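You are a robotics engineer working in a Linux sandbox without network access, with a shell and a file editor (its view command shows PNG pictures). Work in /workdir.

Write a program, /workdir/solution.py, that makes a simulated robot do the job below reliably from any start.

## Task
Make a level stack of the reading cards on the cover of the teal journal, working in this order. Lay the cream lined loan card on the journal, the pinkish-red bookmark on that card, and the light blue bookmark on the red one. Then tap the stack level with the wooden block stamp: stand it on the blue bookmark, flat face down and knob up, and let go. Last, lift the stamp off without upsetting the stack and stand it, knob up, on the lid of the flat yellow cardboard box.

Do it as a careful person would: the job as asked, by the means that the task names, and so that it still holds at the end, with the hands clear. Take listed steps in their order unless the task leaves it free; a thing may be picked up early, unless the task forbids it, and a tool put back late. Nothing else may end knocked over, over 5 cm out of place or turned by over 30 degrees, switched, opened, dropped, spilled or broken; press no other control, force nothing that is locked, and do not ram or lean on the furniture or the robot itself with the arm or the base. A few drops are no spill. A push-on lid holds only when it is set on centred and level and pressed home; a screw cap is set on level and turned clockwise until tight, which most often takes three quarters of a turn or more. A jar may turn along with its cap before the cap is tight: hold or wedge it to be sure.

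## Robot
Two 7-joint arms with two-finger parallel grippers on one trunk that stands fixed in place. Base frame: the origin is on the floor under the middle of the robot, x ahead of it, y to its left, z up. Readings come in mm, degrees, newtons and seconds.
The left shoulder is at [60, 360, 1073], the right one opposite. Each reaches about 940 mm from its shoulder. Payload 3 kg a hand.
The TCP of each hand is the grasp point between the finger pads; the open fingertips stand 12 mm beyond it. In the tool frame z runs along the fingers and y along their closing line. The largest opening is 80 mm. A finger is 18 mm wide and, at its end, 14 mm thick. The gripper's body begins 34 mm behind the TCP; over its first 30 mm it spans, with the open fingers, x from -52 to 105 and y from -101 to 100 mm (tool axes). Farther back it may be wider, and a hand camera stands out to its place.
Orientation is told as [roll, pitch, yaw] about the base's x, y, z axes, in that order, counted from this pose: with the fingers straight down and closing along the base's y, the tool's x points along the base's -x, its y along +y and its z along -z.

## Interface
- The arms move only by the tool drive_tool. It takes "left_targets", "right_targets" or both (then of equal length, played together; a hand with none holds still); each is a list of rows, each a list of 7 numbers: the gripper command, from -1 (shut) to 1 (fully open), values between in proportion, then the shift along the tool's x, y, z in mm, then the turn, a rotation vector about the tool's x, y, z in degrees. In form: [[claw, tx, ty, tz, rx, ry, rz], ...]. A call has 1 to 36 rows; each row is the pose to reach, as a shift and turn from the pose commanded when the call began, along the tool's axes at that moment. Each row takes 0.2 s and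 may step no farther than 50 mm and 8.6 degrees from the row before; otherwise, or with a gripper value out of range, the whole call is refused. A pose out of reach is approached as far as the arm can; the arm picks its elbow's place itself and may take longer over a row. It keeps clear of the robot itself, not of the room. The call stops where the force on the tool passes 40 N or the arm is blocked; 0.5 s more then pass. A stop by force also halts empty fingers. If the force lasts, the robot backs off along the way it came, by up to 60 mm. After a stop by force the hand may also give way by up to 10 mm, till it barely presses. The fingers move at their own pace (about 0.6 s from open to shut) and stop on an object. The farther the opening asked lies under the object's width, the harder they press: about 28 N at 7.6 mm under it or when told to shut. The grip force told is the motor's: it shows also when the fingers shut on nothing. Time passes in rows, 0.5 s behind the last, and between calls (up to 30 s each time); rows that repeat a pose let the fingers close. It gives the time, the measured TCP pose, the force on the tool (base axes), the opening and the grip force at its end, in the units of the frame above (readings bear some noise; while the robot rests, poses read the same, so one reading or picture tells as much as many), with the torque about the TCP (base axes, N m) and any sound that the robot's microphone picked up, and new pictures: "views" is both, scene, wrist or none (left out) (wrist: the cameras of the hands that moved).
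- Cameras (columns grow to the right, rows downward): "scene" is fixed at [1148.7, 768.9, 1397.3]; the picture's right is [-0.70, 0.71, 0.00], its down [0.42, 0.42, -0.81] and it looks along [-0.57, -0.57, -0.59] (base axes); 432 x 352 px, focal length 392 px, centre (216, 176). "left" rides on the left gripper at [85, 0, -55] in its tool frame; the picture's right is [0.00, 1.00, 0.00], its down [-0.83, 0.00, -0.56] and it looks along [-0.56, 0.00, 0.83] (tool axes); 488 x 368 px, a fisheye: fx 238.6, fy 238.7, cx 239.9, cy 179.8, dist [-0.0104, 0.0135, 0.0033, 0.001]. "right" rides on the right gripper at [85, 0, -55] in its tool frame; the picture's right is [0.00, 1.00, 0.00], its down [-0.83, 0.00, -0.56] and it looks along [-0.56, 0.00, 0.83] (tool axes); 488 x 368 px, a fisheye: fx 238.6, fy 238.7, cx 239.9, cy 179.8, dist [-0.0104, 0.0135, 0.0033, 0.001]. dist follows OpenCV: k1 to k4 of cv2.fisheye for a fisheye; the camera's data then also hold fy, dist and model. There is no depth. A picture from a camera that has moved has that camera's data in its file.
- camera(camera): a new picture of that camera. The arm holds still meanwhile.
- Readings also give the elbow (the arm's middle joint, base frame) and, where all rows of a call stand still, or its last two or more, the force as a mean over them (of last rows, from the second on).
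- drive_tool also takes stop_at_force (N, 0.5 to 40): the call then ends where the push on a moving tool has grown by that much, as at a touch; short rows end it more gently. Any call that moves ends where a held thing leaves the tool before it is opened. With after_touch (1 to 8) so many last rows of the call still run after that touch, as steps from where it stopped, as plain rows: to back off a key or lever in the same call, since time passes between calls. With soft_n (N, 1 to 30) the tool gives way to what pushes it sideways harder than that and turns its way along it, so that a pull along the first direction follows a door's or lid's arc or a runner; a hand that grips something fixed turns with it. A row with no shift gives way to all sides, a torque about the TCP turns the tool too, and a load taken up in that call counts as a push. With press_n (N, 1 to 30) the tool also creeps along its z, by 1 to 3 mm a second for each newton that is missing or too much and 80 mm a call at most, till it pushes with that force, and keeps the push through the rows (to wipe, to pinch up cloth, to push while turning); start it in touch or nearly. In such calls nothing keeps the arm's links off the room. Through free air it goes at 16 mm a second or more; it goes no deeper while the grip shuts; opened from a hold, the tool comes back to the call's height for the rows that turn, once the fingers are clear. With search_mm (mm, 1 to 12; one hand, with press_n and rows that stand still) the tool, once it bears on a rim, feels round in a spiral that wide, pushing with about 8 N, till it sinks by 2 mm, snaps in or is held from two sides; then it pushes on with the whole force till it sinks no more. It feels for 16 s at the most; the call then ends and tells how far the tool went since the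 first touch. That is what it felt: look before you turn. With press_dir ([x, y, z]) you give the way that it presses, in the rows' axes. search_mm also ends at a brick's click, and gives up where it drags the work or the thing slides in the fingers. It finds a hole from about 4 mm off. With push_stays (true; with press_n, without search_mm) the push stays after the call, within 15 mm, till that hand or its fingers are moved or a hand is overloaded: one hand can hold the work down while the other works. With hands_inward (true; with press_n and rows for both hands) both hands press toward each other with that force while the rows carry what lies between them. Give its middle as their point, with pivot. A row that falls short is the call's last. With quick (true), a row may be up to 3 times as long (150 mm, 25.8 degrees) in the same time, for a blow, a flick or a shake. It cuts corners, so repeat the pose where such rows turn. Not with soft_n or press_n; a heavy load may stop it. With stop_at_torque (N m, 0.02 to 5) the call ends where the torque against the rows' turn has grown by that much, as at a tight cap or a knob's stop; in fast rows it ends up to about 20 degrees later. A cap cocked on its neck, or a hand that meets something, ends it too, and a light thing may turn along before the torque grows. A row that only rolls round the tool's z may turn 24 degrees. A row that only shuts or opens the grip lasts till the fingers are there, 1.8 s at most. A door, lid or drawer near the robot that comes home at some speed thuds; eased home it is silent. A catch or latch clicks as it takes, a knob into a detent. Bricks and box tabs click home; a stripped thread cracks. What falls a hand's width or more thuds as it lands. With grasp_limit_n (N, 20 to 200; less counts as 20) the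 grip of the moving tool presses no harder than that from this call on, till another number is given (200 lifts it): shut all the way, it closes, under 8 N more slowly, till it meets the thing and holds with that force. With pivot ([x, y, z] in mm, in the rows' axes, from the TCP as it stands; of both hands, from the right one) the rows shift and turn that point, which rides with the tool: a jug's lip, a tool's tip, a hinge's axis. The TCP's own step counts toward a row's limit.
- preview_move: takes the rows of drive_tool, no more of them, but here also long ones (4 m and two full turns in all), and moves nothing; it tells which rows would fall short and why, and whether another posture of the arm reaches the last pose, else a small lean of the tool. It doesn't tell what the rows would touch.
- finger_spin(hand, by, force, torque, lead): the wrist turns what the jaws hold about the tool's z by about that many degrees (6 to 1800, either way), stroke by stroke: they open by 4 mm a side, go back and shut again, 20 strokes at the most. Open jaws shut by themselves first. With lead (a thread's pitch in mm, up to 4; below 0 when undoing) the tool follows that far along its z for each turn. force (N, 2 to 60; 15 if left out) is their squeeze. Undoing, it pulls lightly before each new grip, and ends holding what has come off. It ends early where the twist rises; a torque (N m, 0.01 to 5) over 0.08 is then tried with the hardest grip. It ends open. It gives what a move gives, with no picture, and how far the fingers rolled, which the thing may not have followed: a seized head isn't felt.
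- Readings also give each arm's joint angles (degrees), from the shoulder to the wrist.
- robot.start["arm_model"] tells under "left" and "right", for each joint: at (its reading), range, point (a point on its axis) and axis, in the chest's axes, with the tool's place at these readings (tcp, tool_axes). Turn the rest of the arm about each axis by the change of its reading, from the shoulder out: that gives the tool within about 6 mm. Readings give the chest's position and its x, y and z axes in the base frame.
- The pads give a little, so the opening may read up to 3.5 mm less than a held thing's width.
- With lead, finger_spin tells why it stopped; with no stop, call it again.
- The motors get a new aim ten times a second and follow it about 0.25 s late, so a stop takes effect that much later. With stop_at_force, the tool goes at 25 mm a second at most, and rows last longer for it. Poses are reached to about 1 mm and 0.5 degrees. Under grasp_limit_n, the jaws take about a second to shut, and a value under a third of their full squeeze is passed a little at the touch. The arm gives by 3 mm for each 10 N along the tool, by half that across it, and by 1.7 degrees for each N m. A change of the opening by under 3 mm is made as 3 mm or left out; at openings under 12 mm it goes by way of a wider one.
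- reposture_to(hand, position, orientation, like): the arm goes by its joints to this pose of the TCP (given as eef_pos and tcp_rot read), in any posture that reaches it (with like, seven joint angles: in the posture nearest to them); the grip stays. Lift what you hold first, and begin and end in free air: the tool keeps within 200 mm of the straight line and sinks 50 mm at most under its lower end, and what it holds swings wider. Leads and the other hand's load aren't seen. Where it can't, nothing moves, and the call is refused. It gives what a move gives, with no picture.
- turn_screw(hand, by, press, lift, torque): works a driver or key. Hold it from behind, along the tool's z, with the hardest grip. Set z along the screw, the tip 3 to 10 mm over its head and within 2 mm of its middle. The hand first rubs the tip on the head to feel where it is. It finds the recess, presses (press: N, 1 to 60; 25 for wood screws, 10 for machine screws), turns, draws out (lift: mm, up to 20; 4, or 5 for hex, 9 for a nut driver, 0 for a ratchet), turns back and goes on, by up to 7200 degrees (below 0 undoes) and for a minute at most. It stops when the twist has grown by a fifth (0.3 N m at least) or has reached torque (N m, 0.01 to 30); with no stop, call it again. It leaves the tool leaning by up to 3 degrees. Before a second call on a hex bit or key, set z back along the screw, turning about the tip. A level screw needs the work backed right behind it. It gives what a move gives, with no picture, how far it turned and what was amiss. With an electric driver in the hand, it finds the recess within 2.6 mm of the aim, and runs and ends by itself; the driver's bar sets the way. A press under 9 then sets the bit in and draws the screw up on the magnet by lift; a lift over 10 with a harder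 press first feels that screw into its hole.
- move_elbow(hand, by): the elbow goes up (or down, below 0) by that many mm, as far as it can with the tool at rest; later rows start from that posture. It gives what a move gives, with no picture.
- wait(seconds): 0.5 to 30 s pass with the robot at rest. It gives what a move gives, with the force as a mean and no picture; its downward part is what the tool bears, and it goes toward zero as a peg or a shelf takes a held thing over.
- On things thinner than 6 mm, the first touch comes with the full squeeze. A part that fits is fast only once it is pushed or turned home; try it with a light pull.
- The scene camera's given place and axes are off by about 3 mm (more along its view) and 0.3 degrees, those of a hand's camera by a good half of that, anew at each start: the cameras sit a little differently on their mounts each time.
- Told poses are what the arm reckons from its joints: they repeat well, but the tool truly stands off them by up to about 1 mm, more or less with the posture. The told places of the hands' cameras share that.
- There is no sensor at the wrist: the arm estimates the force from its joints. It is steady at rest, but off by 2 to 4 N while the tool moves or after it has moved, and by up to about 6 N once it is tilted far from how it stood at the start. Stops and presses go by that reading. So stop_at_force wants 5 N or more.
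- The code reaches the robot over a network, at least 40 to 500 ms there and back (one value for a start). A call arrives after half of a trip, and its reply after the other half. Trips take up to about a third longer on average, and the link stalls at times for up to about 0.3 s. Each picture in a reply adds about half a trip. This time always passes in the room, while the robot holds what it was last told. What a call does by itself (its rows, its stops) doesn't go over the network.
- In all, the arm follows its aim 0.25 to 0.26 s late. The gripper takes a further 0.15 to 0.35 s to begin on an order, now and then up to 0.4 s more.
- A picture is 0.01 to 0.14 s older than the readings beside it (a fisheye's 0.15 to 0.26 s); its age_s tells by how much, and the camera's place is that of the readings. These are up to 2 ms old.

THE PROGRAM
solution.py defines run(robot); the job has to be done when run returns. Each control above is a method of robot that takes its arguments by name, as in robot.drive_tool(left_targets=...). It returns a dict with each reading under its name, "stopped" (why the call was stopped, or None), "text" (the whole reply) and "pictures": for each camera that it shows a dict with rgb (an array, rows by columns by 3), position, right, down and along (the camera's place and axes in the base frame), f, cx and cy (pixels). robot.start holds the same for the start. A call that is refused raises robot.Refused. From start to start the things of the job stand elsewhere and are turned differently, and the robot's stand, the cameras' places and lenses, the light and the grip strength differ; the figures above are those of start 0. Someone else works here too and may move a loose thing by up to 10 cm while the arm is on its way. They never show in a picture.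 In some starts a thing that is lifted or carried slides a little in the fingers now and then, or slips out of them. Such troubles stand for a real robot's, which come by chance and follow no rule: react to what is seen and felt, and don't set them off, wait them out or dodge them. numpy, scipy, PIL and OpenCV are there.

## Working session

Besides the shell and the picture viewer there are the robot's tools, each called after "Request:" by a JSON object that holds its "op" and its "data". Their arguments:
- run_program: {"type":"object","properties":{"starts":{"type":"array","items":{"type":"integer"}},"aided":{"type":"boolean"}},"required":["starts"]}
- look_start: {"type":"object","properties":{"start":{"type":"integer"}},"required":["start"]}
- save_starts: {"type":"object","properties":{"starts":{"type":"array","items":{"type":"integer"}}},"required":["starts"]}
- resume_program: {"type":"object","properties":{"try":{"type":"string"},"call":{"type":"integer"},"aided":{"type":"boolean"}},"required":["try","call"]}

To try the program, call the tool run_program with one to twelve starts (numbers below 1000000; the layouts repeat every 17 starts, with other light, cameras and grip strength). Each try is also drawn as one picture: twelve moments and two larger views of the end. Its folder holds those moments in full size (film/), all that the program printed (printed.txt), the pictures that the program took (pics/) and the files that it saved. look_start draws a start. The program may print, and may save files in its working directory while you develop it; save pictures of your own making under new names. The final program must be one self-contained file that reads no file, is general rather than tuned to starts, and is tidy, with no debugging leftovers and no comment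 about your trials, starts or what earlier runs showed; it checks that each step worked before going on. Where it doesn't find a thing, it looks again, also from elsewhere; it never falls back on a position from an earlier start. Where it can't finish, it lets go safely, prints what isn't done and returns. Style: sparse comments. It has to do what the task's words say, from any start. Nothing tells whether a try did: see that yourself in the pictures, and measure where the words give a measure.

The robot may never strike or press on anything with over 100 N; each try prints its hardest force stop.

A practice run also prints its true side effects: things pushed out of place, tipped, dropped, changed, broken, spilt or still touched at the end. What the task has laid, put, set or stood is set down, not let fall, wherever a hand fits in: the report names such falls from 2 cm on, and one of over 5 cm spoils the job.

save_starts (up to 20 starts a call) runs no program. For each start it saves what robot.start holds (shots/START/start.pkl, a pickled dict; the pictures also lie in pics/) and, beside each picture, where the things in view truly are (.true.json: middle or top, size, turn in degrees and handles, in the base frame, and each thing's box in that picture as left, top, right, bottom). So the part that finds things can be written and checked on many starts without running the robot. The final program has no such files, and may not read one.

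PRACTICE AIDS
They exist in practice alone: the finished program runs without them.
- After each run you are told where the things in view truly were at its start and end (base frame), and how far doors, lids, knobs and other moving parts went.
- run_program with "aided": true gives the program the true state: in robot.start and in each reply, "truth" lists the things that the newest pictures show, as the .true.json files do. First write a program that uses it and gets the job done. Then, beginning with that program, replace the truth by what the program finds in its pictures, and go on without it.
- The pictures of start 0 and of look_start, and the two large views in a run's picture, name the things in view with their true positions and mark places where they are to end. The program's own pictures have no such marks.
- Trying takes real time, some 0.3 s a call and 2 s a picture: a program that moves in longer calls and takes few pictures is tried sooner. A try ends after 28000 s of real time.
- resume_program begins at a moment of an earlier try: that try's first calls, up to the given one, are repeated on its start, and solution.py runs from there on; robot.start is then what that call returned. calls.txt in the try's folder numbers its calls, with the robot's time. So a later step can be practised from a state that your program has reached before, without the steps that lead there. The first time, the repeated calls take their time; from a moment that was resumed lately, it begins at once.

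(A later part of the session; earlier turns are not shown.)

```bash
cd /workdir && cat src/e_job.py
```

```text
# ---------------------------------------------------------------- the job

STEPS = (('card', 'journal', 'lay the loan card on the journal'),
         ('red', 'card', 'lay the red bookmark on the card'),
         ('blue', 'red', 'lay the blue bookmark on the red one'),
         ('stamp', 'blue', 'tap the stack with the stamp'),
         ('stamp', 'box', 'stand the stamp on the box'))
SURVEY = np.array([(520, 200, 1090), (690, 140, 1050), (690, 340, 1050), (640, 540, 1050)], float)
WHOLE_DESK = (400, 1050, -750, 750)


def needed(value, complaint):
    if value is None:
        raise Setback(complaint)
    return value


class Job:
    def __init__(self, robot):
        self.robot = robot
        self.arms = [Arm(robot, side) for side in ('left', 'right')]
        self.desk, self.active = None, None
        self.done = self.corrections = self.surveys = 0

    # ------------------------------------------------------------ getting about

    def travel(self, arm, *goals):
        if self.active not in (arm, None):
            self.park(self.active)
        self.active = arm
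        keys, loose = needed(self.desk.plan_route(arm, goals), f'the {arm.side} arm has no way to go')
        if loose > 0:
            arm.move(*keys, step=20 if arm.held else 35, rest=1)
        elif not arm.creep(*keys, force=8):
            raise Setback(f'the {arm.side} arm met something')

    def withdraw(self, arm):
        """Up and back to where the arm is free to change its posture."""
        self.travel(arm, *[np.array([x, (arm.pose[1] + arm.home[1]) / 2, 1010, *arm.pose[3:]]) for x in (410, 470)])

    def park(self, arm):
        usual = arm.solve(arm.home[None], arm.usual_joints(arm.home), 30)[0][0]
        if abs(arm.joints[4]) > 70:
            self.withdraw(arm)
        elif not arm.is_at(arm.home):
            self.travel(arm, arm.home)
        if abs(arm.joints - usual).max() > 25:
            arm.reposture(arm.home, usual)
        self.active = None

    # ------------------------------------------------------------ looking

    def survey(self):
        """Look over the whole desk with both hands, each time from somewhat different places."""
        aside = np.array([-35, 45, 10]) * (self.surveys % 3)
        views = [] if self.surveys else [arm.view(self.robot.start['pictures'][arm.side]) for arm in self.arms]
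        self.surveys += 1
        for arm in self.arms:
            for at in SURVEY + aside:
                arm.move(np.array([*at * (1, arm.mirror, 1), 0, 0, 0]), step=45, rest=1)
                views.append(arm.look())
            arm.move(arm.home, step=45)
        overview = View(self.robot.camera(camera='scene')['pictures']['scene'])
        dbg_survey(views, overview)  #DBG
        if self.desk is None:
            try:
                self.chart(desk_level(views), views, overview)
                level = self.feel_desk()
            except Setback:
                self.desk = None
                raise
            self.chart(level, views, overview)
        else:
            self.take_stock(views, overview)

    def chart(self, level, views, overview):
        self.desk = Desk(level, needed(find_edge(views, level), 'the edge of the desk was not found'))
        self.take_stock(views, overview)

    def take_stock(self, views, overview):
        desk = self.desk
        covered = STACK[1:min(self.done, 3)]
        missing = [name for name in BOTTOM_UP if name not in covered and not desk.recognise(name, views, WHOLE_DESK)]
        desk.clutter = Clutter(views + [overview], desk.level, (desk.edge, desk.heading), desk.things.values())
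        if missing:
            raise Setback(f'not found: {", ".join(missing)}')

    def feel_desk(self):
        desk = self.desk
        near = desk.things['card'].at
        arm = min(self.arms, key=lambda arm: norm(arm.shoulder - near))
        spot = needed(next(iter(desk.free_spots('stamp', [arm], near)), None), 'the desk has no clear place')[0]
        pose = raised(np.array([*spot.at, 0, 0, 0]), TIP)
        self.travel(arm, raised(pose, 50))
        arm.open(20)
        height = arm.touch(pose, 15)
        arm.move(raised(pose, HOVER))
        return desk.level + needed(height, 'the desk was not felt') - .3

    def locate(self, arm, *names):
        """Find these things near where they were: from here, else from higher up and from the sides."""
        origin, views = arm.pose, []
        for shift in ((0, 0, 0), (-30, 0, 80), (-50, 110, 130), (-50, -110, 130)):
            if any(shift):
                route = self.desk.plan_route(arm, [shifted(origin, shift)])
                if route is None:
                    continue
                self.travel(arm, route[0][-1])
            views.append(arm.look())
            windows = {name: np.repeat(self.desk.things[name].at[:2], 2) + (-170, 170, -170, 170) for name in names}
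            names = [name for name in names if not self.desk.recognise(name, views[-1:], windows[name])]
            if not names:
                break
        if len(views) > 1:
            self.travel(arm, origin)
        if names:
            raise Setback(f'not found: {", ".join(names)}')
        return views[0]

    def approach(self, name, planner):
        """Hover over the thing as the planner wants, and look, until it is where the plan took it to be."""
        for looks in range(5):
            plan, before = needed(planner(), f'there is no way to handle the {name}'), self.desk.things[name]
            dbg('plan', name, plan.arm.side, round(plan.cost, 1), plan.grip.round(), plan.opening, plan.goal.at.round(), round(plan.goal.yaw))  #DBG
            hover = backed(plan.arm.unwound(before.place(plan.grip)), HOVER)
            if not plan.arm.is_at(hover):
                self.travel(plan.arm, hover)
            elif looks:
                return plan
            plan.arm.open(plan.opening)
            self.locate(plan.arm, name)
            if self.desk.things[name].agrees(before, 3 + 2 * looks):
                return plan
        raise Setback(f'the {name} does not keep still')

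    # ------------------------------------------------------------ handling

    def shove(self, name, goals):
        plan = self.approach(name, lambda: self.desk.plan_shove(self.arms, name, goals))
        arm, thing = plan.arm, self.desk.things[name]
        path = arm.onward([thing.toward(plan.goal, share).place(plan.grip) for share in np.linspace(0, 1, 5)])
        arm.open(plan.opening)
        arm.move(backed(path[0], HOVER - 15))
        height = needed(arm.touch(path[0]), f'the {name} was not felt')
        if height > 12:
            raise Setback(f'something is in the way over the {name}')
        force = 12 if plan.opening == WIDE else 6
        arm.move(arm.pose, rest=2, press_n=force)
        arm.move(*raised(path[1:], height), step=5, turn=3.5, rest=1, press_n=force)
        arm.move(raised(arm.pose, 15), backed(path[-1], HOVER), step=15, rest=1)
        self.desk.things[name] = thing.toward(plan.goal, 1)
        self.locate(arm, *[other.name for other in self.desk.beneath(thing)[:1]], name)

    def pick(self, arm, thing, grip):
        pose = arm.onward(thing.place(grip))
        arm.move(backed(pose, HOVER - 15))
        if thing.name == 'stamp':
            if not arm.creep(pose):
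                raise Setback('the fingers met something beside the stamp')
        else:
            height = arm.touch(pose)
            if height is not None and height > 2.2:
                raise Setback(f'the fingers met something beside the {thing.name}')
            floor = pose[2] + 1 if thing.at[2] > self.desk.level + 1 or height is None else -np.inf
            arm.move(raised(arm.pose, max(.3, floor - arm.pose[2])))
        arm.take(thing)
        arm.move(raised(arm.pose, CARRY + 5), step=8)

    def grip_now(self, arm, view, grip):
        """The grip on a held bookmark as the picture shows it."""
        if arm.held == 'stamp':
            return grip
        window = np.repeat(arm.pose[:2], 2) + (-110, 110, -110, 110)
        seen = find_flat([arm.view(view.picture)], arm.held, window, arm.pose[2] - grip[2])
        if seen is None:
            return grip
        seen.yaw = arm.pose[3] - grip[3] + wrap(seen.yaw - arm.pose[3] + grip[3])
        along, across, _ = seen.local(arm.pose[:3])
        dbg('in hand', round(along, 1), round(across, 1), round(arm.pose[3] - seen.yaw, 1), 'was', grip.round(1))  #DBG
        return np.array([along, *grip[1:]]) if abs(across) < 8 and abs(along) < 70 else grip

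    def put(self, arm, grip, goals, base):
        """Set the held thing down at one of the goals, which move with the named base thing."""
        name = arm.held
        for looks in range(6):
            plan = needed(self.desk.plan_put(arm, grip[None], 0, goals(), 2 * looks),
                          f'there is no way to set the {name} down')
            pose = arm.unwound(plan.goal.place(grip))
            if looks and arm.is_at(raised(pose, CARRY)):
                break
            self.travel(arm, raised(pose, CARRY))
            grip = self.grip_now(arm, self.locate(arm, *base), grip)
        else:
            raise Setback(f'the place for the {name} does not keep still')
        arm.move(raised(pose, CARRY - 4))
        needed(arm.touch(pose), f'the {name} was not felt to arrive')
        arm.move(raised(arm.pose, .4))
        arm.open(plan.opening)
        self.desk.things[name] = plan.goal
        arm.move(backed(arm.pose, HOVER), step=12, rest=2)
        self.locate(arm, *base, name)

    def carry(self, name, goals, *base):
        plan = self.approach(name, lambda: self.desk.plan_carry(self.arms, name, goals()))
        self.pick(plan.arm, self.desk.things[name], plan.grip)
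        self.put(plan.arm, plan.grip, goals, base)

    def bring(self, name, support):
        """One move that gets a bookmark or the stamp onto the support, or makes that possible."""
        desk = self.desk
        if desk.plan_carry(self.arms, name, desk.goals_on(name, support)):
            self.carry(name, lambda: desk.goals_on(name, support), 'box' if support == 'box' else 'journal')
            return
        finisher = min(self.arms, key=lambda arm: norm(arm.shoulder - desk.things[support].at))
        spots = desk.free_spots(name, [finisher], desk.things[name].at)
        aside = desk.free_spots('stamp', [finisher], desk.things['stamp'].at)
        if self.stamp_hinders(name, support) and desk.plan_carry(self.arms, 'stamp', aside):
            self.carry('stamp', lambda: aside)
        elif desk.plan_carry(self.arms, name, spots) or name == 'stamp':
            self.carry(name, lambda: spots)
        else:
            self.shove(name, spots)

    def stamp_hinders(self, name, support):
        desk = self.desk

        def possible():
            return [desk.plan_carry(self.arms, name, [(desk.things[name], 0)]) is not None,
                    any(desk.plan_put(arm, *holding_grips(name), desk.goals_on(name, support)) for arm in self.arms)]
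        if name == 'stamp':
            return False
        with_stamp, stamp = possible(), desk.things.pop('stamp')
        without = possible()
        desk.things['stamp'] = stamp
        return with_stamp != without

    # ------------------------------------------------------------ the card

    def bring_card(self):
        """One move that gets the card nearer to lying square on the journal."""
        desk = self.desk
        card, journal = desk.things['card'], desk.things['journal']
        if journal.covers(card.at):
            self.shove('card', [(Thing('card', journal.top, journal.yaw), 0)])
            return
        card = Thing('card', card.at, desk.heading + wrap(card.yaw - desk.heading))
        slants = [card.yaw] if abs(card.yaw - desk.heading) < 35 else []
        ready = [(card, -2)] if slants and norm(desk.jutting(card.at, card.yaw).at - card.at) < 5 else []
        places = [(desk.jutting(card.at + aside * unit(desk.heading + 90), yaw),
                   abs(aside) / 80 + abs(yaw - desk.heading) / 30 + 2 * (yaw != card.yaw))
                  for aside in range(-280, 281, 40) for yaw in slants + [desk.heading + a for a in (-28, -14, 0, 14, 28)]]
        places = [(place, cost) for place, cost in places if desk.room(place.world(place.rim(20)[0]), 'card').min() > 15]
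        plans = desk.plan_edge_grips(self.arms, ready + places, desk.goals_on('card', 'journal'))
        dbg('edge grips', [(round(p.cost, 1), p.goal.at[1].round(), round(p.goal.yaw)) for p in plans[:4]], plans and plans[0].grip.round())  #DBG
        if plans and plans[0].goal is card:
            self.lay_card(plans[0].arm, card, plans[0].grip)
            return
        # Turning takes the fingers wide apart, and so has to be done further in.
        goals = {id(plan.goal): (Thing('card', plan.goal.at + (plan.goal.yaw != card.yaw) * 65 * unit(desk.heading),
                                       plan.goal.yaw), plan.cost - plans[0].cost) for plan in plans[::-1]}
        self.shove('card', sorted(goals.values(), key=lambda goal: goal[1])[:6])

    def lay_card(self, arm, card, posture):
        take, lift, _ = map(card.place, card_keys(arm.mirror))
        self.withdraw(arm)
        arm.open(30)
        arm.reposture(take[0], posture)
        arm.move(take[1], step=20, rest=1)
        if not arm.creep(take[2]):
            raise Setback('the fingers met something at the card')
        arm.take(card)
        arm.move(*lift[1:], step=10, turn=4)
        self.put_card(arm, lambda: self.desk.goals_on('card', 'journal'), ['journal'])

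    def put_card(self, arm, goals, base):
        desk = self.desk
        for looks in range(6):
            costs, best = desk.plan_lay(arm, [arm.pose], [arm.joints], goals(), 2 * looks)
            dbg('lay', costs.round(1), best[0].at.round(), round(best[0].yaw))  #DBG
            if not np.isfinite(costs[0]):
                raise Setback('there is no way to lay the card down')
            hover, down, steep, back, out = best[0].place(card_keys(arm.mirror)[2])
            if looks and arm.is_at(hover):
                break
            self.travel(arm, hover)
            self.locate(arm, *base)
        else:
            raise Setback('the journal does not keep still')
        arm.move(hover, down, step=5, rest=1)
        for opening in (14, 30, 55, WIDE):
            arm.open(opening)
        desk.things['card'] = best[0]
        arm.move(steep, back, step=3, turn=2)
        arm.move(out, step=15)
        self.withdraw(arm)
        above = np.array([450, arm.pose[1], 1010, 0, 0, 0])
        arm.reposture(above, arm.solve(above[None], arm.usual_joints(above), 30)[0][0])
        self.inspect(*base, 'card')

    def inspect(self, *names):
        """Look at these things from close above the last one."""
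        thing, plans = self.desk.things[names[-1]], []
        grips, extra = tip_grips((0,), thing.size[2], range(0, 360, 45), (-30, 0, 30))
        for arm in self.arms:
            costs = extra + self.desk.rate_grips(arm, thing, raised(grips, 10), WIDE)[0]
            plans.append(Plan(costs.min(), arm, grips[costs.argmin()], thing, WIDE))
        plan = needed(cheapest(plans), f'there is no way to look at the {thing.name}')
        self.travel(plan.arm, backed(plan.arm.unwound(thing.place(plan.grip)), HOVER))
        self.locate(plan.arm, *names)

    # ------------------------------------------------------------ the whole

    def advance(self):
        desk = self.desk
        top = min(self.done, 3)
        if top and not desk.rests_on(STACK[top], STACK[top - 1], 3):
            self.done, self.corrections = top - 1, 0
            return
        name, support, _ = STEPS[self.done]
        if desk.rests_on(name, support, min(1 + .6 * self.corrections, 2.5)):
            if support == 'box':
                self.inspect('journal', 'blue')
            if desk.rests_on(STACK[top], STACK[top - 1], 3) or not top:
                self.done, self.corrections = self.done + 1, 0
                dbg('DONE', self.done)  #DBG
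            return
        self.corrections += desk.things[support].covers(desk.things[name].at)
        if name == 'card':
            self.bring_card()
        else:
            self.bring(name, support)

    def let_go(self, arm):
        """Set down whatever the hand holds, open it and lift it clear."""
        if arm.held:
            arm.creep(raised(arm.pose, -400))
        arm.open(max(arm.opening, 60))
        arm.move(backed(arm.pose, 50), step=10)
        arm.move(raised(arm.pose, 40), step=10)

    def recover(self):
        arm = self.active
        if arm and self.desk:
            self.desk.mishaps.append(arm.pose)
            self.let_go(arm)
            self.park(arm)

    def work(self):
        setbacks, lost = 0, True
        for _ in range(60):
            try:
                if lost:
                    self.recover()
                    if setbacks > 6:
                        break
                    self.survey()
                    lost = False
                if self.done == len(STEPS):
                    break
                self.advance()
            except (Setback, self.robot.Refused) as trouble:
                print('Setback:', trouble)
                setbacks, lost = setbacks + 1, True
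        if self.active:
            self.park(self.active)
        for *_, step in STEPS[self.done:]:
            print('Not done:', step)


def run(robot):
    Job(robot).work()
```

```bash
cd /workdir && cat dev/debug.py dev/lib.py dev/looks.py dev/data.py dev/all.sh; cat dev/mock.py; ls runs runs/007_start26 | head -80
```

```text
import pickle as _pickle, time as _time
np.set_printoptions(suppress=True, linewidth=200)
_state = {'clock': 0, 'n': 0, 'pics': [], 'surveys': 0}
def dbg(*a):
    print(f'[{_state["n"]} {_state["clock"]:.0f}s]', *a)
def dbg_drive(arm, part, options, reply):
    _state['clock'] = reply['clock']; _state['n'] += 1
    o = {k: v for k, v in options.items() if k != 'press_dir'}
    dbg(arm.side[0], len(part), o or '', arm.pose.round(1), 'gap', arm.gap, 'F', np.round(reply[arm.side + '_ft_force']).astype(int), 'q', arm.joints.round().astype(int), (reply['stopped'] or '')[:110])
    text = reply.get('text', '')
    for line in text.splitlines():
        if 'sound' in line.lower() or 'heard' in line.lower(): dbg('   TEXT', line[:200])
def dbg_picture(arm, picture):
    _state['n'] += 1
    dbg('picture', arm.side)
    _state['pics'].append(dict(n=_state['n'], picture=dict(picture), pose=arm.pose, gap=arm.gap, held=arm.held, load=arm.load))
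    if not globals().get('MOCK'): _pickle.dump(_state['pics'][-1], open(f'look{_state["n"]:03d}.pkl', 'wb'))
def dbg_survey(views, overview):
    _state['n'] += 1; _state['surveys'] += 1
    if not globals().get('MOCK'): _pickle.dump([dict(v.picture) for v in views + [overview]], open(f'views{_state["surveys"]}.pkl', 'wb'))
import sys,glob,time; sys.path.insert(0,'/workdir/dev')
from data import *
for f in sorted(glob.glob('/workdir/src/*.py'))+['/workdir/dev/debug.py']: exec(compile(open(f).read(),f,'exec'))
from PIL import Image
def survey_sets(pattern='*'):
    """(label, wrist views, scene view, truth)"""
    for n,rs,T in surveys():
        if glob.fnmatch.fnmatch(f'006_start{n}',pattern):
            pics=[r['pictures'][c] for r in rs for c in('left','right')]
            yield f'006_start{n}',[View(p,tool_of(p)) for p in pics],View(rs[0]['pictures']['scene']),T
    for f in sorted(glob.glob(f'/workdir/runs/{pattern}/views1.pkl')):
        pics=pickle.load(open(f,'rb')); n=int(f.split('start')[1].split('/')[0])
        yield f.split('/')[-2],[View(p,tool_of(p)) for p in pics[:-1]],View(pics[-1]),truth_of(n)
def crops(views,at,half=30,scale=3):
    out=[]
    for v in views:
        u=v.pixels(np.array(at,float)); im=cv2.getRectSubPix(np.asarray(v.picture['rgb']),(2*half,2*half),(float(np.clip(u[0],0,487)),float(np.clip(u[1],0,367))))
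        if v.sample(np.array([at],float))[1][0]: out.append(cv2.resize(im,None,fx=scale,fy=scale,interpolation=cv2.INTER_CUBIC))
    return out
import sys,pickle,numpy as np
from PIL import Image
run=sys.argv[1]; ims=[Image.fromarray(np.asarray(pickle.load(open(f'/workdir/runs/{run}/look{int(n):03d}.pkl','rb'))['picture']['rgb'])) for n in sys.argv[2:]]
c=min(3,len(ims)); S=Image.new('RGB',(488*c,368*((len(ims)+c-1)//c)))
for k,i in enumerate(ims): S.paste(i,(488*(k%c),368*(k//c)))
S.save('/workdir/dev/o.png')
import pickle,glob,re,json,numpy as np
def truth_of(n):
    d={}
    for c in ['scene','left','right']:
        for t in json.load(open(f'/workdir/shots/{n%17}/pics/000_{c}.true.json'))['things']:
            d[(t['name'],tuple(t['centre']))]=t
    g=lambda nm:[t for k,t in d.items() if k[0]==nm]
    out={}
    for k,nm,off in (('card','loan card',0),('journal','hand-bound journal',90),('stamp','rubber stamp',0),('box','book plate box',0)):
        t=g(nm)[0]; out[k]=(np.array(t['centre'][:2]),t['yaw']+off)
    b=sorted(g('wooden bookmark'),key=lambda t:t['centre'][1])
    out['blue']=(np.array(b[0]['centre'][:2]),b[0]['yaw']); out['red']=(np.array(b[1]['centre'][:2]),b[1]['yaw'])
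    return out
def surveys():
    for f in sorted(glob.glob('/workdir/runs/*/survey.pkl')):
        n=int(re.search(r'start(\d+)',f).group(1))
        yield n,pickle.load(open(f,'rb')),truth_of(n)
def loadpic(path):
    from PIL import Image
    p={k:(np.array(v) if isinstance(v,list) else v) for k,v in json.load(open(path[:-4]+'.json')).items()}
    p['rgb']=np.array(Image.open(path).convert('RGB')); return p
def tool_of(p,gap=80):
    y=p['right']; x=-0.8272*p['down']-0.5619*p['along']; z=np.cross(x,y); R=np.array([x,y,z]).T
    return p['position']-R@[85,0,-55],R,gap
#!/bin/bash
cd /workdir; export OMP_NUM_THREADS=1 OPENBLAS_NUM_THREADS=1
python3 dev/mock.py 0 1 2 3 4 5 6 7 8 "$@" > /tmp/a.txt 2>&1 &
python3 dev/mock.py 9 10 11 12 13 14 15 16 "$@" > /tmp/b.txt 2>&1; wait
cat /tmp/a.txt /tmp/b.txt | grep -v '\] edge' | cut -c1-260
"""Kinematic stand-in for the robot: python3 dev/mock.py LAYOUT... [-v] [-j seed]"""
import sys, pickle, glob, time, io, contextlib, traceback, os
sys.path.insert(0, '/workdir/dev')
from data import truth_of
MOCK = True
for f in sorted(glob.glob('/workdir/src/*.py')) + ['/workdir/dev/debug.py']: exec(compile(open(f).read(), f, 'exec'))
real_edge, RealClutter = find_edge, Clutter
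rng = np.random.default_rng(0)

def stored_views(n):
    fs = [f for f in glob.glob('/workdir/runs/*/views1.pkl') if int(f.split('start')[1].split('/')[0]) % 17 == n]
    def tool_of(p):
        y=p['right']; x=-0.8272*p['down']-0.5619*p['along']; z=np.cross(x,y); R=np.array([x,y,z]).T
        return p['position']-R@[85,0,-55],R,80
    if fs: pics = pickle.load(open(sorted(fs)[-1], 'rb'))
    elif n < 9:
        rs = pickle.load(open(f'/workdir/runs/006_start{17+n}/survey.pkl', 'rb'))
        pics = [r['pictures'][c] for r in rs for c in ('left', 'right')] + [rs[0]['pictures']['scene']]
    else:
        s = pickle.load(open(f'/workdir/shots/{n}/start.pkl', 'rb'))['pictures']; pics = [s['left'], s['right']] * 2 + [s['scene']]
    return [View(p, tool_of(p)) for p in pics[:-1]] + [View(pics[-1])]

class Mock:
    class Refused(Exception): pass
    def __init__(s, n, jitter=None):
        s.start = pickle.load(open(f'/workdir/shots/{n}/start.pkl', 'rb'))
        s.things = {k: Thing(k, np.array([*v[0], 760.]), float(v[1])) for k, v in truth_of(n).items()}
        s.views = stored_views(n); s.edge = real_edge(s.views[:-1], 760.)
        s.clutter = RealClutter(s.views, 760., s.edge, s.things.values())
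        s.clock, s.held, s.pics, s.worst = 0, None, 0, 99
        if jitter is not None:
            r = np.random.default_rng(jitter + 100 * n)
            for t in s.things.values():
                for _ in range(200):
                    new = Thing(t.name, t.at + r.uniform(0, 100) * unit(r.uniform(0, 360)), r.uniform(0, 180))
                    rim = new.world(new.rim(8)[0] + UP)
                    if min(o.distance(rim).min() for o in s.things.values() if o is not t) > 8 and s.clutter.distance(rim).min() > 5 and ((rim - s.edge[0]) @ unit(s.edge[1])).min() > 0:
                        t.at, t.yaw = new.at, new.yaw; break
        s.arms = {k: Arm(s, k) for k in ('left', 'right')}
    def reply(s, stopped=None):
        r = {'stopped': stopped, 'clock': s.clock}
        for k, a in s.arms.items():
            r.update({k + '_eef_pos': a.pose[:3].tolist(), k + '_tcp_rot': Rotation.from_matrix(frames(a.pose) @ TOOL_DOWN).as_euler('xyz', degrees=True).tolist(),
                      k + '_joint angles': a.joints.tolist(), k + '_finger_gap': a.gap, k + '_ft_force': [0, 0, 0]})
        return r
    def floor(s, p, skip):
        return max([760.] + [t.top[2] for t in s.things.values() if t.name not in skip and t.name != 'stamp' and t.covers(p)])
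    def drive_tool(s, stop_at_force=None, press_n=None, press_dir=None, **kw):
        (key, rows), = kw.items(); a = s.arms[key.split('_')[0]]; rows = np.array(rows)
        d = np.diff(np.vstack([np.zeros(7), rows]), axis=0)
        if len(rows) > 36 or norm(d[:, 1:4]).max() > 50 or norm(d[:, 4:]).max() > 8.6 or abs(rows[:, 0]).max() > 1: raise s.Refused('rows')
        F, p0, stopped = frames(a.pose), a.pose.copy(), None
        for row in rows:
            R = F @ Rotation.from_rotvec(row[4:], degrees=True).as_matrix(); old = a.pose
            a.read({a.side + '_joint angles': a.joints, a.side + '_finger_gap': a.gap, a.side + '_eef_pos': p0[:3] + F @ row[1:4], a.side + '_tcp_rot': Rotation.from_matrix(R @ TOOL_DOWN).as_euler('xyz', degrees=True)}, a.pose[3])
            q, miss, _ = a.solve(a.pose[None], a.joints, 12); a.joints = q[0]; s.clock += .2
            s.worst = min(s.worst, np.minimum(q - a.low, a.high - q).min())
            if miss[0] > 8: a.pose = old; stopped = 'out of reach'; break
            if s.held and s.held[0] is a:
                t = s.things[s.held[1]]; t.at = tool_points(a.pose, s.held[2][None])[0]; t.yaw = a.pose[3] + s.held[3]
            if stop_at_force:
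                if s.held and s.held[0] is a and s.held[1] != 'card': depth = s.floor(t.at, [t.name]) - t.at[2]
                else: depth = max((s.floor(p, []) - p[2]) for p in tool_points(a.pose, finger_points(a.gap)) if (p - s.edge[0]) @ unit(s.edge[1]) > 0 or p[2] > 780) if abs(a.pose[5]) < 40 else -1
                if depth > 0:
                    a.pose = raised(a.pose, depth); stopped = 'touch'
                    if s.held: t.at = t.at + depth * UP
                    break
        if press_n:
            under = [t for t in s.things.values() if t.size[2] < 5 and t.covers(tool_points(p0, np.array([[0, 0, 12.]]))[0])]
            t = max(under, key=lambda t: t.at[2]); turn = (a.pose[3] - p0[3]) * (.85 if a.gap > 70 else 0)
            c0, c1 = (tool_points(p, np.array([[0, 0, 12.]]))[0] for p in (p0, a.pose))
            t.at = (c1 + Rotation.from_rotvec(turn * UP, degrees=True).apply(t.at - c0)) * (1, 1, 0) + t.at[2] * UP; t.yaw += turn
        want = (rows[-1, 0] + 1) * 40; s.clock += .7
        if s.held and s.held[0] is a:
            if want > 5:
                t = s.things[s.held[1]]
                if t.name == 'card': t.at = t.at - 6 * unit(a.pose[3] - np.sign(-a.pose[5]) * 90)
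                t.at[2] = s.floor(t.at, [t.name]); s.held = None; a.gap = want
        else:
            if want == 0 and a.gap > 0:
                near = [t for t in s.things.values() if t.name in HELD_GAP and t.distance(a.pose[:3]) < 13]
                if near:
                    t = max(near, key=lambda t: t.at[2]); s.held = a, t.name, (t.at - a.pose[:3]) @ frames(a.pose), t.yaw - a.pose[3]
                    want = {'card': .9, 'stamp': 24.4}.get(t.name, 35)
            a.gap = want
        return s.reply(stopped)
    def reposture_to(s, hand, position, orientation, like):
        a = s.arms[hand]
        a.read({hand + '_joint angles': like, hand + '_finger_gap': a.gap, hand + '_eef_pos': position, hand + '_tcp_rot': orientation}, 0)
        q, miss, _ = a.solve(a.pose[None], a.joints, 30); a.joints = q[0]; s.clock += 4
        if miss[0] > 2: raise s.Refused('reposture')
        return s.reply()
    def camera(s, camera):
        s.pics += 1
        return {'pictures': s.start['pictures']}

def seen(name, window):
    t = robot.things[name]
    if window[0] < t.at[0] < window[1] and window[2] < t.at[1] < window[3]:
        return Thing(name, t.at + (*rng.normal(0, .8, 2), 0), (t.yaw + rng.normal(0, .5)) % 180)
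class View(View):
    def __init__(self, picture, tool=None, load=None):
        if building: super().__init__(picture, tool, load)
        self.picture = picture
find_flat = lambda views, name, window, level: seen(name, window)
find_stamp = lambda views, window, level: seen('stamp', window)
desk_level = lambda views: 763.
find_edge = lambda views, level: (robot.edge[0] * (1, 1, 0) + level * UP, robot.edge[1])
Clutter = lambda *a: robot.clutter
if __name__ == '__main__':
    args = sys.argv[1:]; jitter = None
    if '-j' in args: i = args.index('-j'); jitter = int(args[i + 1]); del args[i:i + 2]
    os.makedirs('/workdir/dev/mock', exist_ok=True)
    for n in [int(a) for a in args if a.isdigit()]:
        building = True; robot = Mock(n, jitter); building = False
        out, t0 = io.StringIO(), time.time(); _state.update(n=0, clock=0)
        with contextlib.redirect_stdout(out):
            try: run(robot)
            except Exception: print('CRASH', traceback.format_exc())
        text = out.getvalue(); open(f'/workdir/dev/mock/{n}.txt', 'w').write(text)
        plans = []
        for l in text.splitlines():
            w = l.split()
            if len(w) > 5 and w[2] == 'plan' and (not plans or plans[-1][:2] != w[3:5] or moved): plans.append(w[3:6]); moved = False
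            if 'stop_at_force' in l: moved = True
        print(n, f'calls {_state["n"]} pics {robot.pics} sim {robot.clock:.0f}s cpu {time.time() - t0:.0f}s margin {robot.worst:.0f} |', ' '.join(f'{p[0][:2]}{p[1][0].upper()}{float(p[2]):.0f}' for p in plans),
              '|', [l.split('] ', 1)[1][:40] for l in text.splitlines() if '] lay' in l][-1:], *[l for l in text.splitlines() if l.startswith(('Setback', 'Not done'))][:4])
        if 'CRASH' in text: print(text[text.index('CRASH'):][-900:])
runs:
002_start0
003_start0
004_start0
005_start0
006_start17
006_start18
006_start19
006_start20
006_start21
006_start22
006_start23
006_start24
006_start25
007_start26

runs/007_start26:
calls.txt
film
film.png
look002.pkl
look004.pkl
look006.pkl
look008.pkl
look011.pkl
look013.pkl
look015.pkl
look017.pkl
look027.pkl
look035.pkl
look039.pkl
look046.pkl
look055.pkl
look065.pkl
look067.pkl
look069.pkl
look071.pkl
look079.pkl
look081.pkl
look083.pkl
look086.pkl
look088.pkl
look090.pkl
look098.pkl
look100.pkl
look107.pkl
look109.pkl
look111.pkl
look113.pkl
look119.pkl
look121.pkl
look123.pkl
look125.pkl
look128.pkl
look130.pkl
look132.pkl
look134.pkl
look138.pkl
look140.pkl
look142.pkl
look144.pkl
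look147.pkl
look149.pkl
look151.pkl
look153.pkl
look157.pkl
look159.pkl
look161.pkl
look163.pkl
look166.pkl
look168.pkl
look170.pkl
look172.pkl
look176.pkl
look178.pkl
look180.pkl
look182.pkl
look185.pkl
look187.pkl
look189.pkl
```

```bash
cd /workdir && grep -n "picture\|flat\|Setback\|DONE" runs/007_start26/printed.txt | cut -c1-140 | sed -n 1,90p; cat dev/t7.py
```

```text
2:[2 1s] picture left
4:[4 4s] picture left
6:[6 6s] picture left
8:[8 8s] picture left
11:[11 13s] picture right
13:[13 15s] picture right
15:[15 17s] picture right
17:[17 19s] picture right
20:[19 22s] flat box 0.87 0.88 [ 626.4 -469.9  760. ] 14.4
21:[19 22s] flat journal 0.92 0.97 [693.1 -29.8 760. ] 64.4
22:[19 22s] flat card 0.96 0.99 [708.4 400.5 760. ] 50.5
23:[19 22s] flat red 0.86 0.97 [578.6 -29.5 760. ] 85.1
24:[19 22s] flat blue 0.84 0.99 [ 622.5 -215.6  760. ] 32.0
33:[24 48s] flat box 0.87 0.88 [ 626.4 -469.9  759.9] 14.4
34:[24 48s] flat journal 0.92 0.97 [693.2 -29.8 759.9] 64.4
35:[24 48s] flat card 0.96 0.99 [708.5 400.6 759.9] 50.5
36:[24 48s] flat red 0.86 0.97 [578.6 -29.4 759.9] 85.1
37:[24 48s] flat blue 0.84 0.99 [ 622.5 -215.6  759.9] 32.0
44:[27 66s] picture left
45:[27 66s] flat card 0.98 1.0 [709.7 401.  759.9] 50.2
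53:[35 82s] picture left
54:[35 82s] flat card 0.98 1.0 [654.6 409.7 759.9] 167.6
61:[39 94s] picture left
62:[39 94s] flat card 0.95 1.0 [651.8 409.6 759.9] 167.6
69:[46 107s] picture left
70:[46 107s] flat card 0.97 1.0 [590.4 449.8 759.9] 166.7
84:[55 135s] picture left
85:[55 135s] flat journal 0.95 0.8 [690.9 -29.7 759.9] 64.6
99:[65 161s] picture left
100:[65 161s] flat journal 0.78 0.82 [689.7 -30.5 759.9] 64.3
101:[65 161s] flat card 0.66 0.64 [713.4 -41.9 777.4] 64.4
105:[67 165s] picture left
106:[67 165s] flat card 0.66 0.5 [689.4 -29.3 777.4] 64.7
107:[67 165s] flat card 0.62 0.39 [696.9 -42.1 759.9] 64.7
111:[69 168s] picture left
112:[69 168s] flat card 0.67 0.51 [689.7 -29.2 777.4] 64.6
113:[69 168s] flat card 0.65 0.28 [709.2 -36.8 759.9] 77.6
117:[71 170s] picture left
118:[71 170s] flat card 0.68 0.61 [713.3 -40.3 777.4] 64.5
127:[79 185s] picture left
128:[79 185s] flat journal 0.83 0.89 [686.  -28.2 759.9] 64.8
132:[81 188s] picture left
136:[83 190s] picture left
137:[83 190s] flat card 0.43 0.8 [665.9 -20.  777.4] 64.9
143:[86 195s] picture left
147:[88 198s] picture left
151:[90 200s] picture left
152:[90 200s] flat card 0.43 0.8 [665.9 -19.5 777.4] 65.1
161:[98 215s] picture left
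162:[98 215s] flat journal 0.79 0.93 [690.8 -29.9 759.9] 64.3
163:[98 215s] flat card 0.64 0.66 [713.  -42.5 777.4] 64.1
167:[100 218s] picture left
168:[100 218s] flat card 0.63 0.62 [712.8 -42.6 777.4] 64.4
175:[107 229s] picture left
176:[107 229s] flat journal 0.81 0.73 [682.3 -25.8 759.9] 63.8
180:[109 232s] picture left
184:[111 235s] picture left
188:[113 239s] picture left
191:Setback: not found: card
197:[119 252s] picture left
199:[121 255s] picture left
201:[123 257s] picture left
203:[125 260s] picture left
206:[128 265s] picture right
208:[130 267s] picture right
210:[132 270s] picture right
212:[134 272s] picture right
214:[136 274s] flat box 0.89 0.91 [ 626.4 -469.9  759.9] 14.3
215:[136 274s] flat journal 0.74 0.85 [690.3 -28.1 759.9] 64.2
216:[136 274s] flat red 0.87 0.98 [579.1 -29.2 759.9] 84.8
217:[136 274s] flat blue 0.85 0.99 [ 622.8 -215.5  759.9] 32.1
219:Setback: not found: card
221:[138 287s] picture left
223:[140 290s] picture left
225:[142 293s] picture left
227:[144 295s] picture left
230:[147 300s] picture right
232:[149 303s] picture right
234:[151 305s] picture right
236:[153 307s] picture right
238:[155 310s] flat box 0.86 0.77 [ 626.1 -470.2  759.9] 14.4
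239:[155 310s] flat journal 0.72 0.91 [690.6 -28.  759.9] 64.3
240:[155 310s] flat red 0.87 0.97 [578.9 -29.8 759.9] 84.7
241:[155 310s] flat blue 0.84 0.99 [ 622.3 -215.8  759.9] 32.1
243:Setback: not found: card
245:[157 323s] picture left
247:[159 326s] picture left
249:[161 329s] picture left
251:[163 331s] picture left
254:[166 336s] picture right
import sys; sys.path.insert(0,'/workdir/dev')
from data import *
import glob
for f in sorted(glob.glob('/workdir/src/*.py'))+['/workdir/dev/debug.py']: exec(open(f).read())
from PIL import Image
def rect(p,J,z):
    v=View(p); a,b=np.meshgrid(np.arange(-75,75,.5),np.arange(-90,90,.5),indexing='ij')
    P=np.array([*J[:2],z])+a[...,None]*unit(J[2])+b[...,None]*unit(J[2]+90)
    im=cv2.remap(np.asarray(p['rgb']),v.pixels(P).astype(np.float32),None,cv2.INTER_CUBIC); im[150,::6]=(255,0,0); im[::6,180]=(255,0,0); return im
T=[rect(pickle.load(open(f'runs/007_start26/look{n:03d}.pkl','rb'))['picture'],(691,-30,154),778) for n in (65,67)]
fs=sorted(glob.glob('runs/005_start0/pics/*left.png'))
for f in fs:
    p=loadpic(f)
    if norm(p['position'][:2]-(674,190))<120 and abs(tool_of(p)[1][2,2]+1)<.02: T.append(rect(p,(674,190,-137),778)); print(f)
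T=T[:8]; T+=[T[0]*0]*(8-len(T))
Image.fromarray(np.vstack([np.hstack(T[:4]),np.hstack(T[4:])])).save('dev/o.png')
```

```bash
cd /workdir && python3 dev/looks.py 007_start26 55 65 67 69 71 79 && ls runs/007_start26 | tail -20
```

```text
look208.pkl
look210.pkl
look214.pkl
look216.pkl
look218.pkl
look220.pkl
look223.pkl
look225.pkl
look227.pkl
look229.pkl
pics
printed.txt
solution.py
views1.pkl
views2.pkl
views3.pkl
views4.pkl
views5.pkl
views6.pkl
views7.pkl
```

View /workdir/dev/o.png

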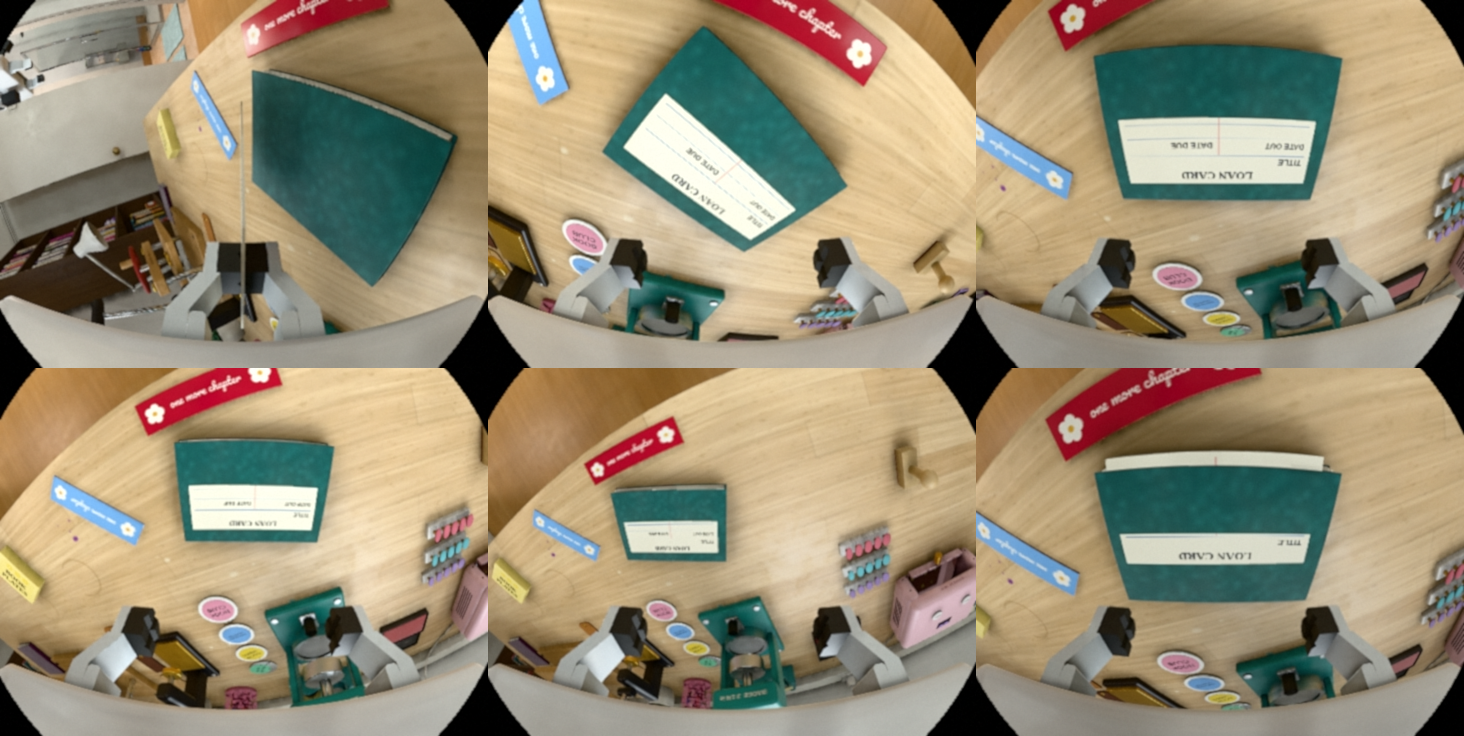

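```bash
cd /workdir && grep -n "stamp" runs/007_start26/printed.txt | cut -c1-170 | head -12; cat dev/t9.py
```

```text
25:[19 22s] stamp [((0.5), [990.0, -455.0]), ((0.49), [989.0, -486.0]), ((0.47), [1040.0, -483.0])]
38:[24 48s] stamp [((0.5), [990.0, -455.0]), ((0.48), [989.0, -485.0]), ((0.47), [1040.0, -483.0])]
218:[136 274s] stamp [((0.58), [736.0, 308.0]), ((0.48), [1038.0, -471.0]), ((0.44), [963.0, -449.0])]
242:[155 310s] stamp [((0.63), [736.0, 307.0]), ((0.5), [968.0, -383.0]), ((0.48), [987.0, -483.0])]
266:[174 347s] stamp [((0.55), [736.0, 308.0]), ((0.49), [988.0, -453.0]), ((0.48), [1037.0, -483.0])]
290:[193 383s] stamp [((0.58), [736.0, 307.0]), ((0.52), [996.0, -462.0]), ((0.47), [1047.0, -483.0])]
314:[212 418s] stamp [((0.63), [735.0, 309.0]), ((0.47), [969.0, -385.0]), ((0.46), [992.0, -463.0])]
338:[231 450s] stamp [((0.57), [736.0, 308.0]), ((0.51), [993.0, -449.0]), ((0.5), [1024.0, -312.0])]
343:Not done: tap the stack with the stamp
344:Not done: stand the stamp on the box
exec(open('/workdir/dev/lib.py').read())
for lab,V,S,T in survey_sets():
    t0=time.time(); level=760.
    grid=ground(400,1050,-750,750,level,3)
    wood = blend(V, grid + KNOB_HEIGHT * UP, lambda tint: likeness('stamp', tint))[0]
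    shade = blend(V, grid + 12 * UP, lambda tint: tint[..., 0].clip(-.6, .1))[0]
    hopeful = (wood > .6) & (ndimage.uniform_filter(shade, 7) < -.03)
    knob = np.full(hopeful.shape, -1.); knob[hopeful] = over_views(V, knob_fit, grid[hopeful])
    peaks = np.argwhere((knob == ndimage.maximum_filter(knob, 7)) & (knob > 0))
    out=[]
    for rank,peak in enumerate(sorted(map(tuple, peaks), key=lambda i: -knob[i])[:30]):
        at, yaw = grid[peak], 0.
        for shifts, turns in (((-2, 0, 2), np.arange(0, 180, 10)), ((-1, 0, 1), (-6, -3, 0, 3, 6))):
            tries = corners(shifts, shifts, (0,), turns); places, yaws = at + tries[:, :3], yaw + tries[:, 3]
            k,b=over_views(V, knob_fit, places),over_views(V, block_fit, places, yaws); i=(k+b).argmax(); at,yaw=places[i],yaws[i]
        ring=at+np.concatenate([r*unit(np.arange(0,360,10.)) for r in (45,58)])
        bare=blend(V,ring,lambda t:likeness('desk',t)*ramp(t[...,0],-.42,-.28))[0].mean()
        rough=np.mean([edge_strength(v,ring,unit(np.tile(np.arange(0,360,10.),2)+45))[0].mean() for v in V if v.sample(ring)[1].all()] or [9])
        out.append((round((k[i]+b[i])/2,2),rank,round(k[i],2),round(b[i],2),'bare',round(bare,2),'rough',round(rough,2),at[:2].round().tolist(),bool(norm(at[:2]-T['stamp'][0])<9)))
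    out.sort(reverse=True)
    f=lambda o:str(o[:-1]).replace('np.float64','').replace('(','').replace(')','').replace("'",'').replace(',','')
    print(lab,'%.0fs'%(time.time()-t0),hopeful.sum(),'TRUE',[f(o) for o in out if o[-1]][:1],'\n      ',[f(o) for o in out if not o[-1]][:3])
```

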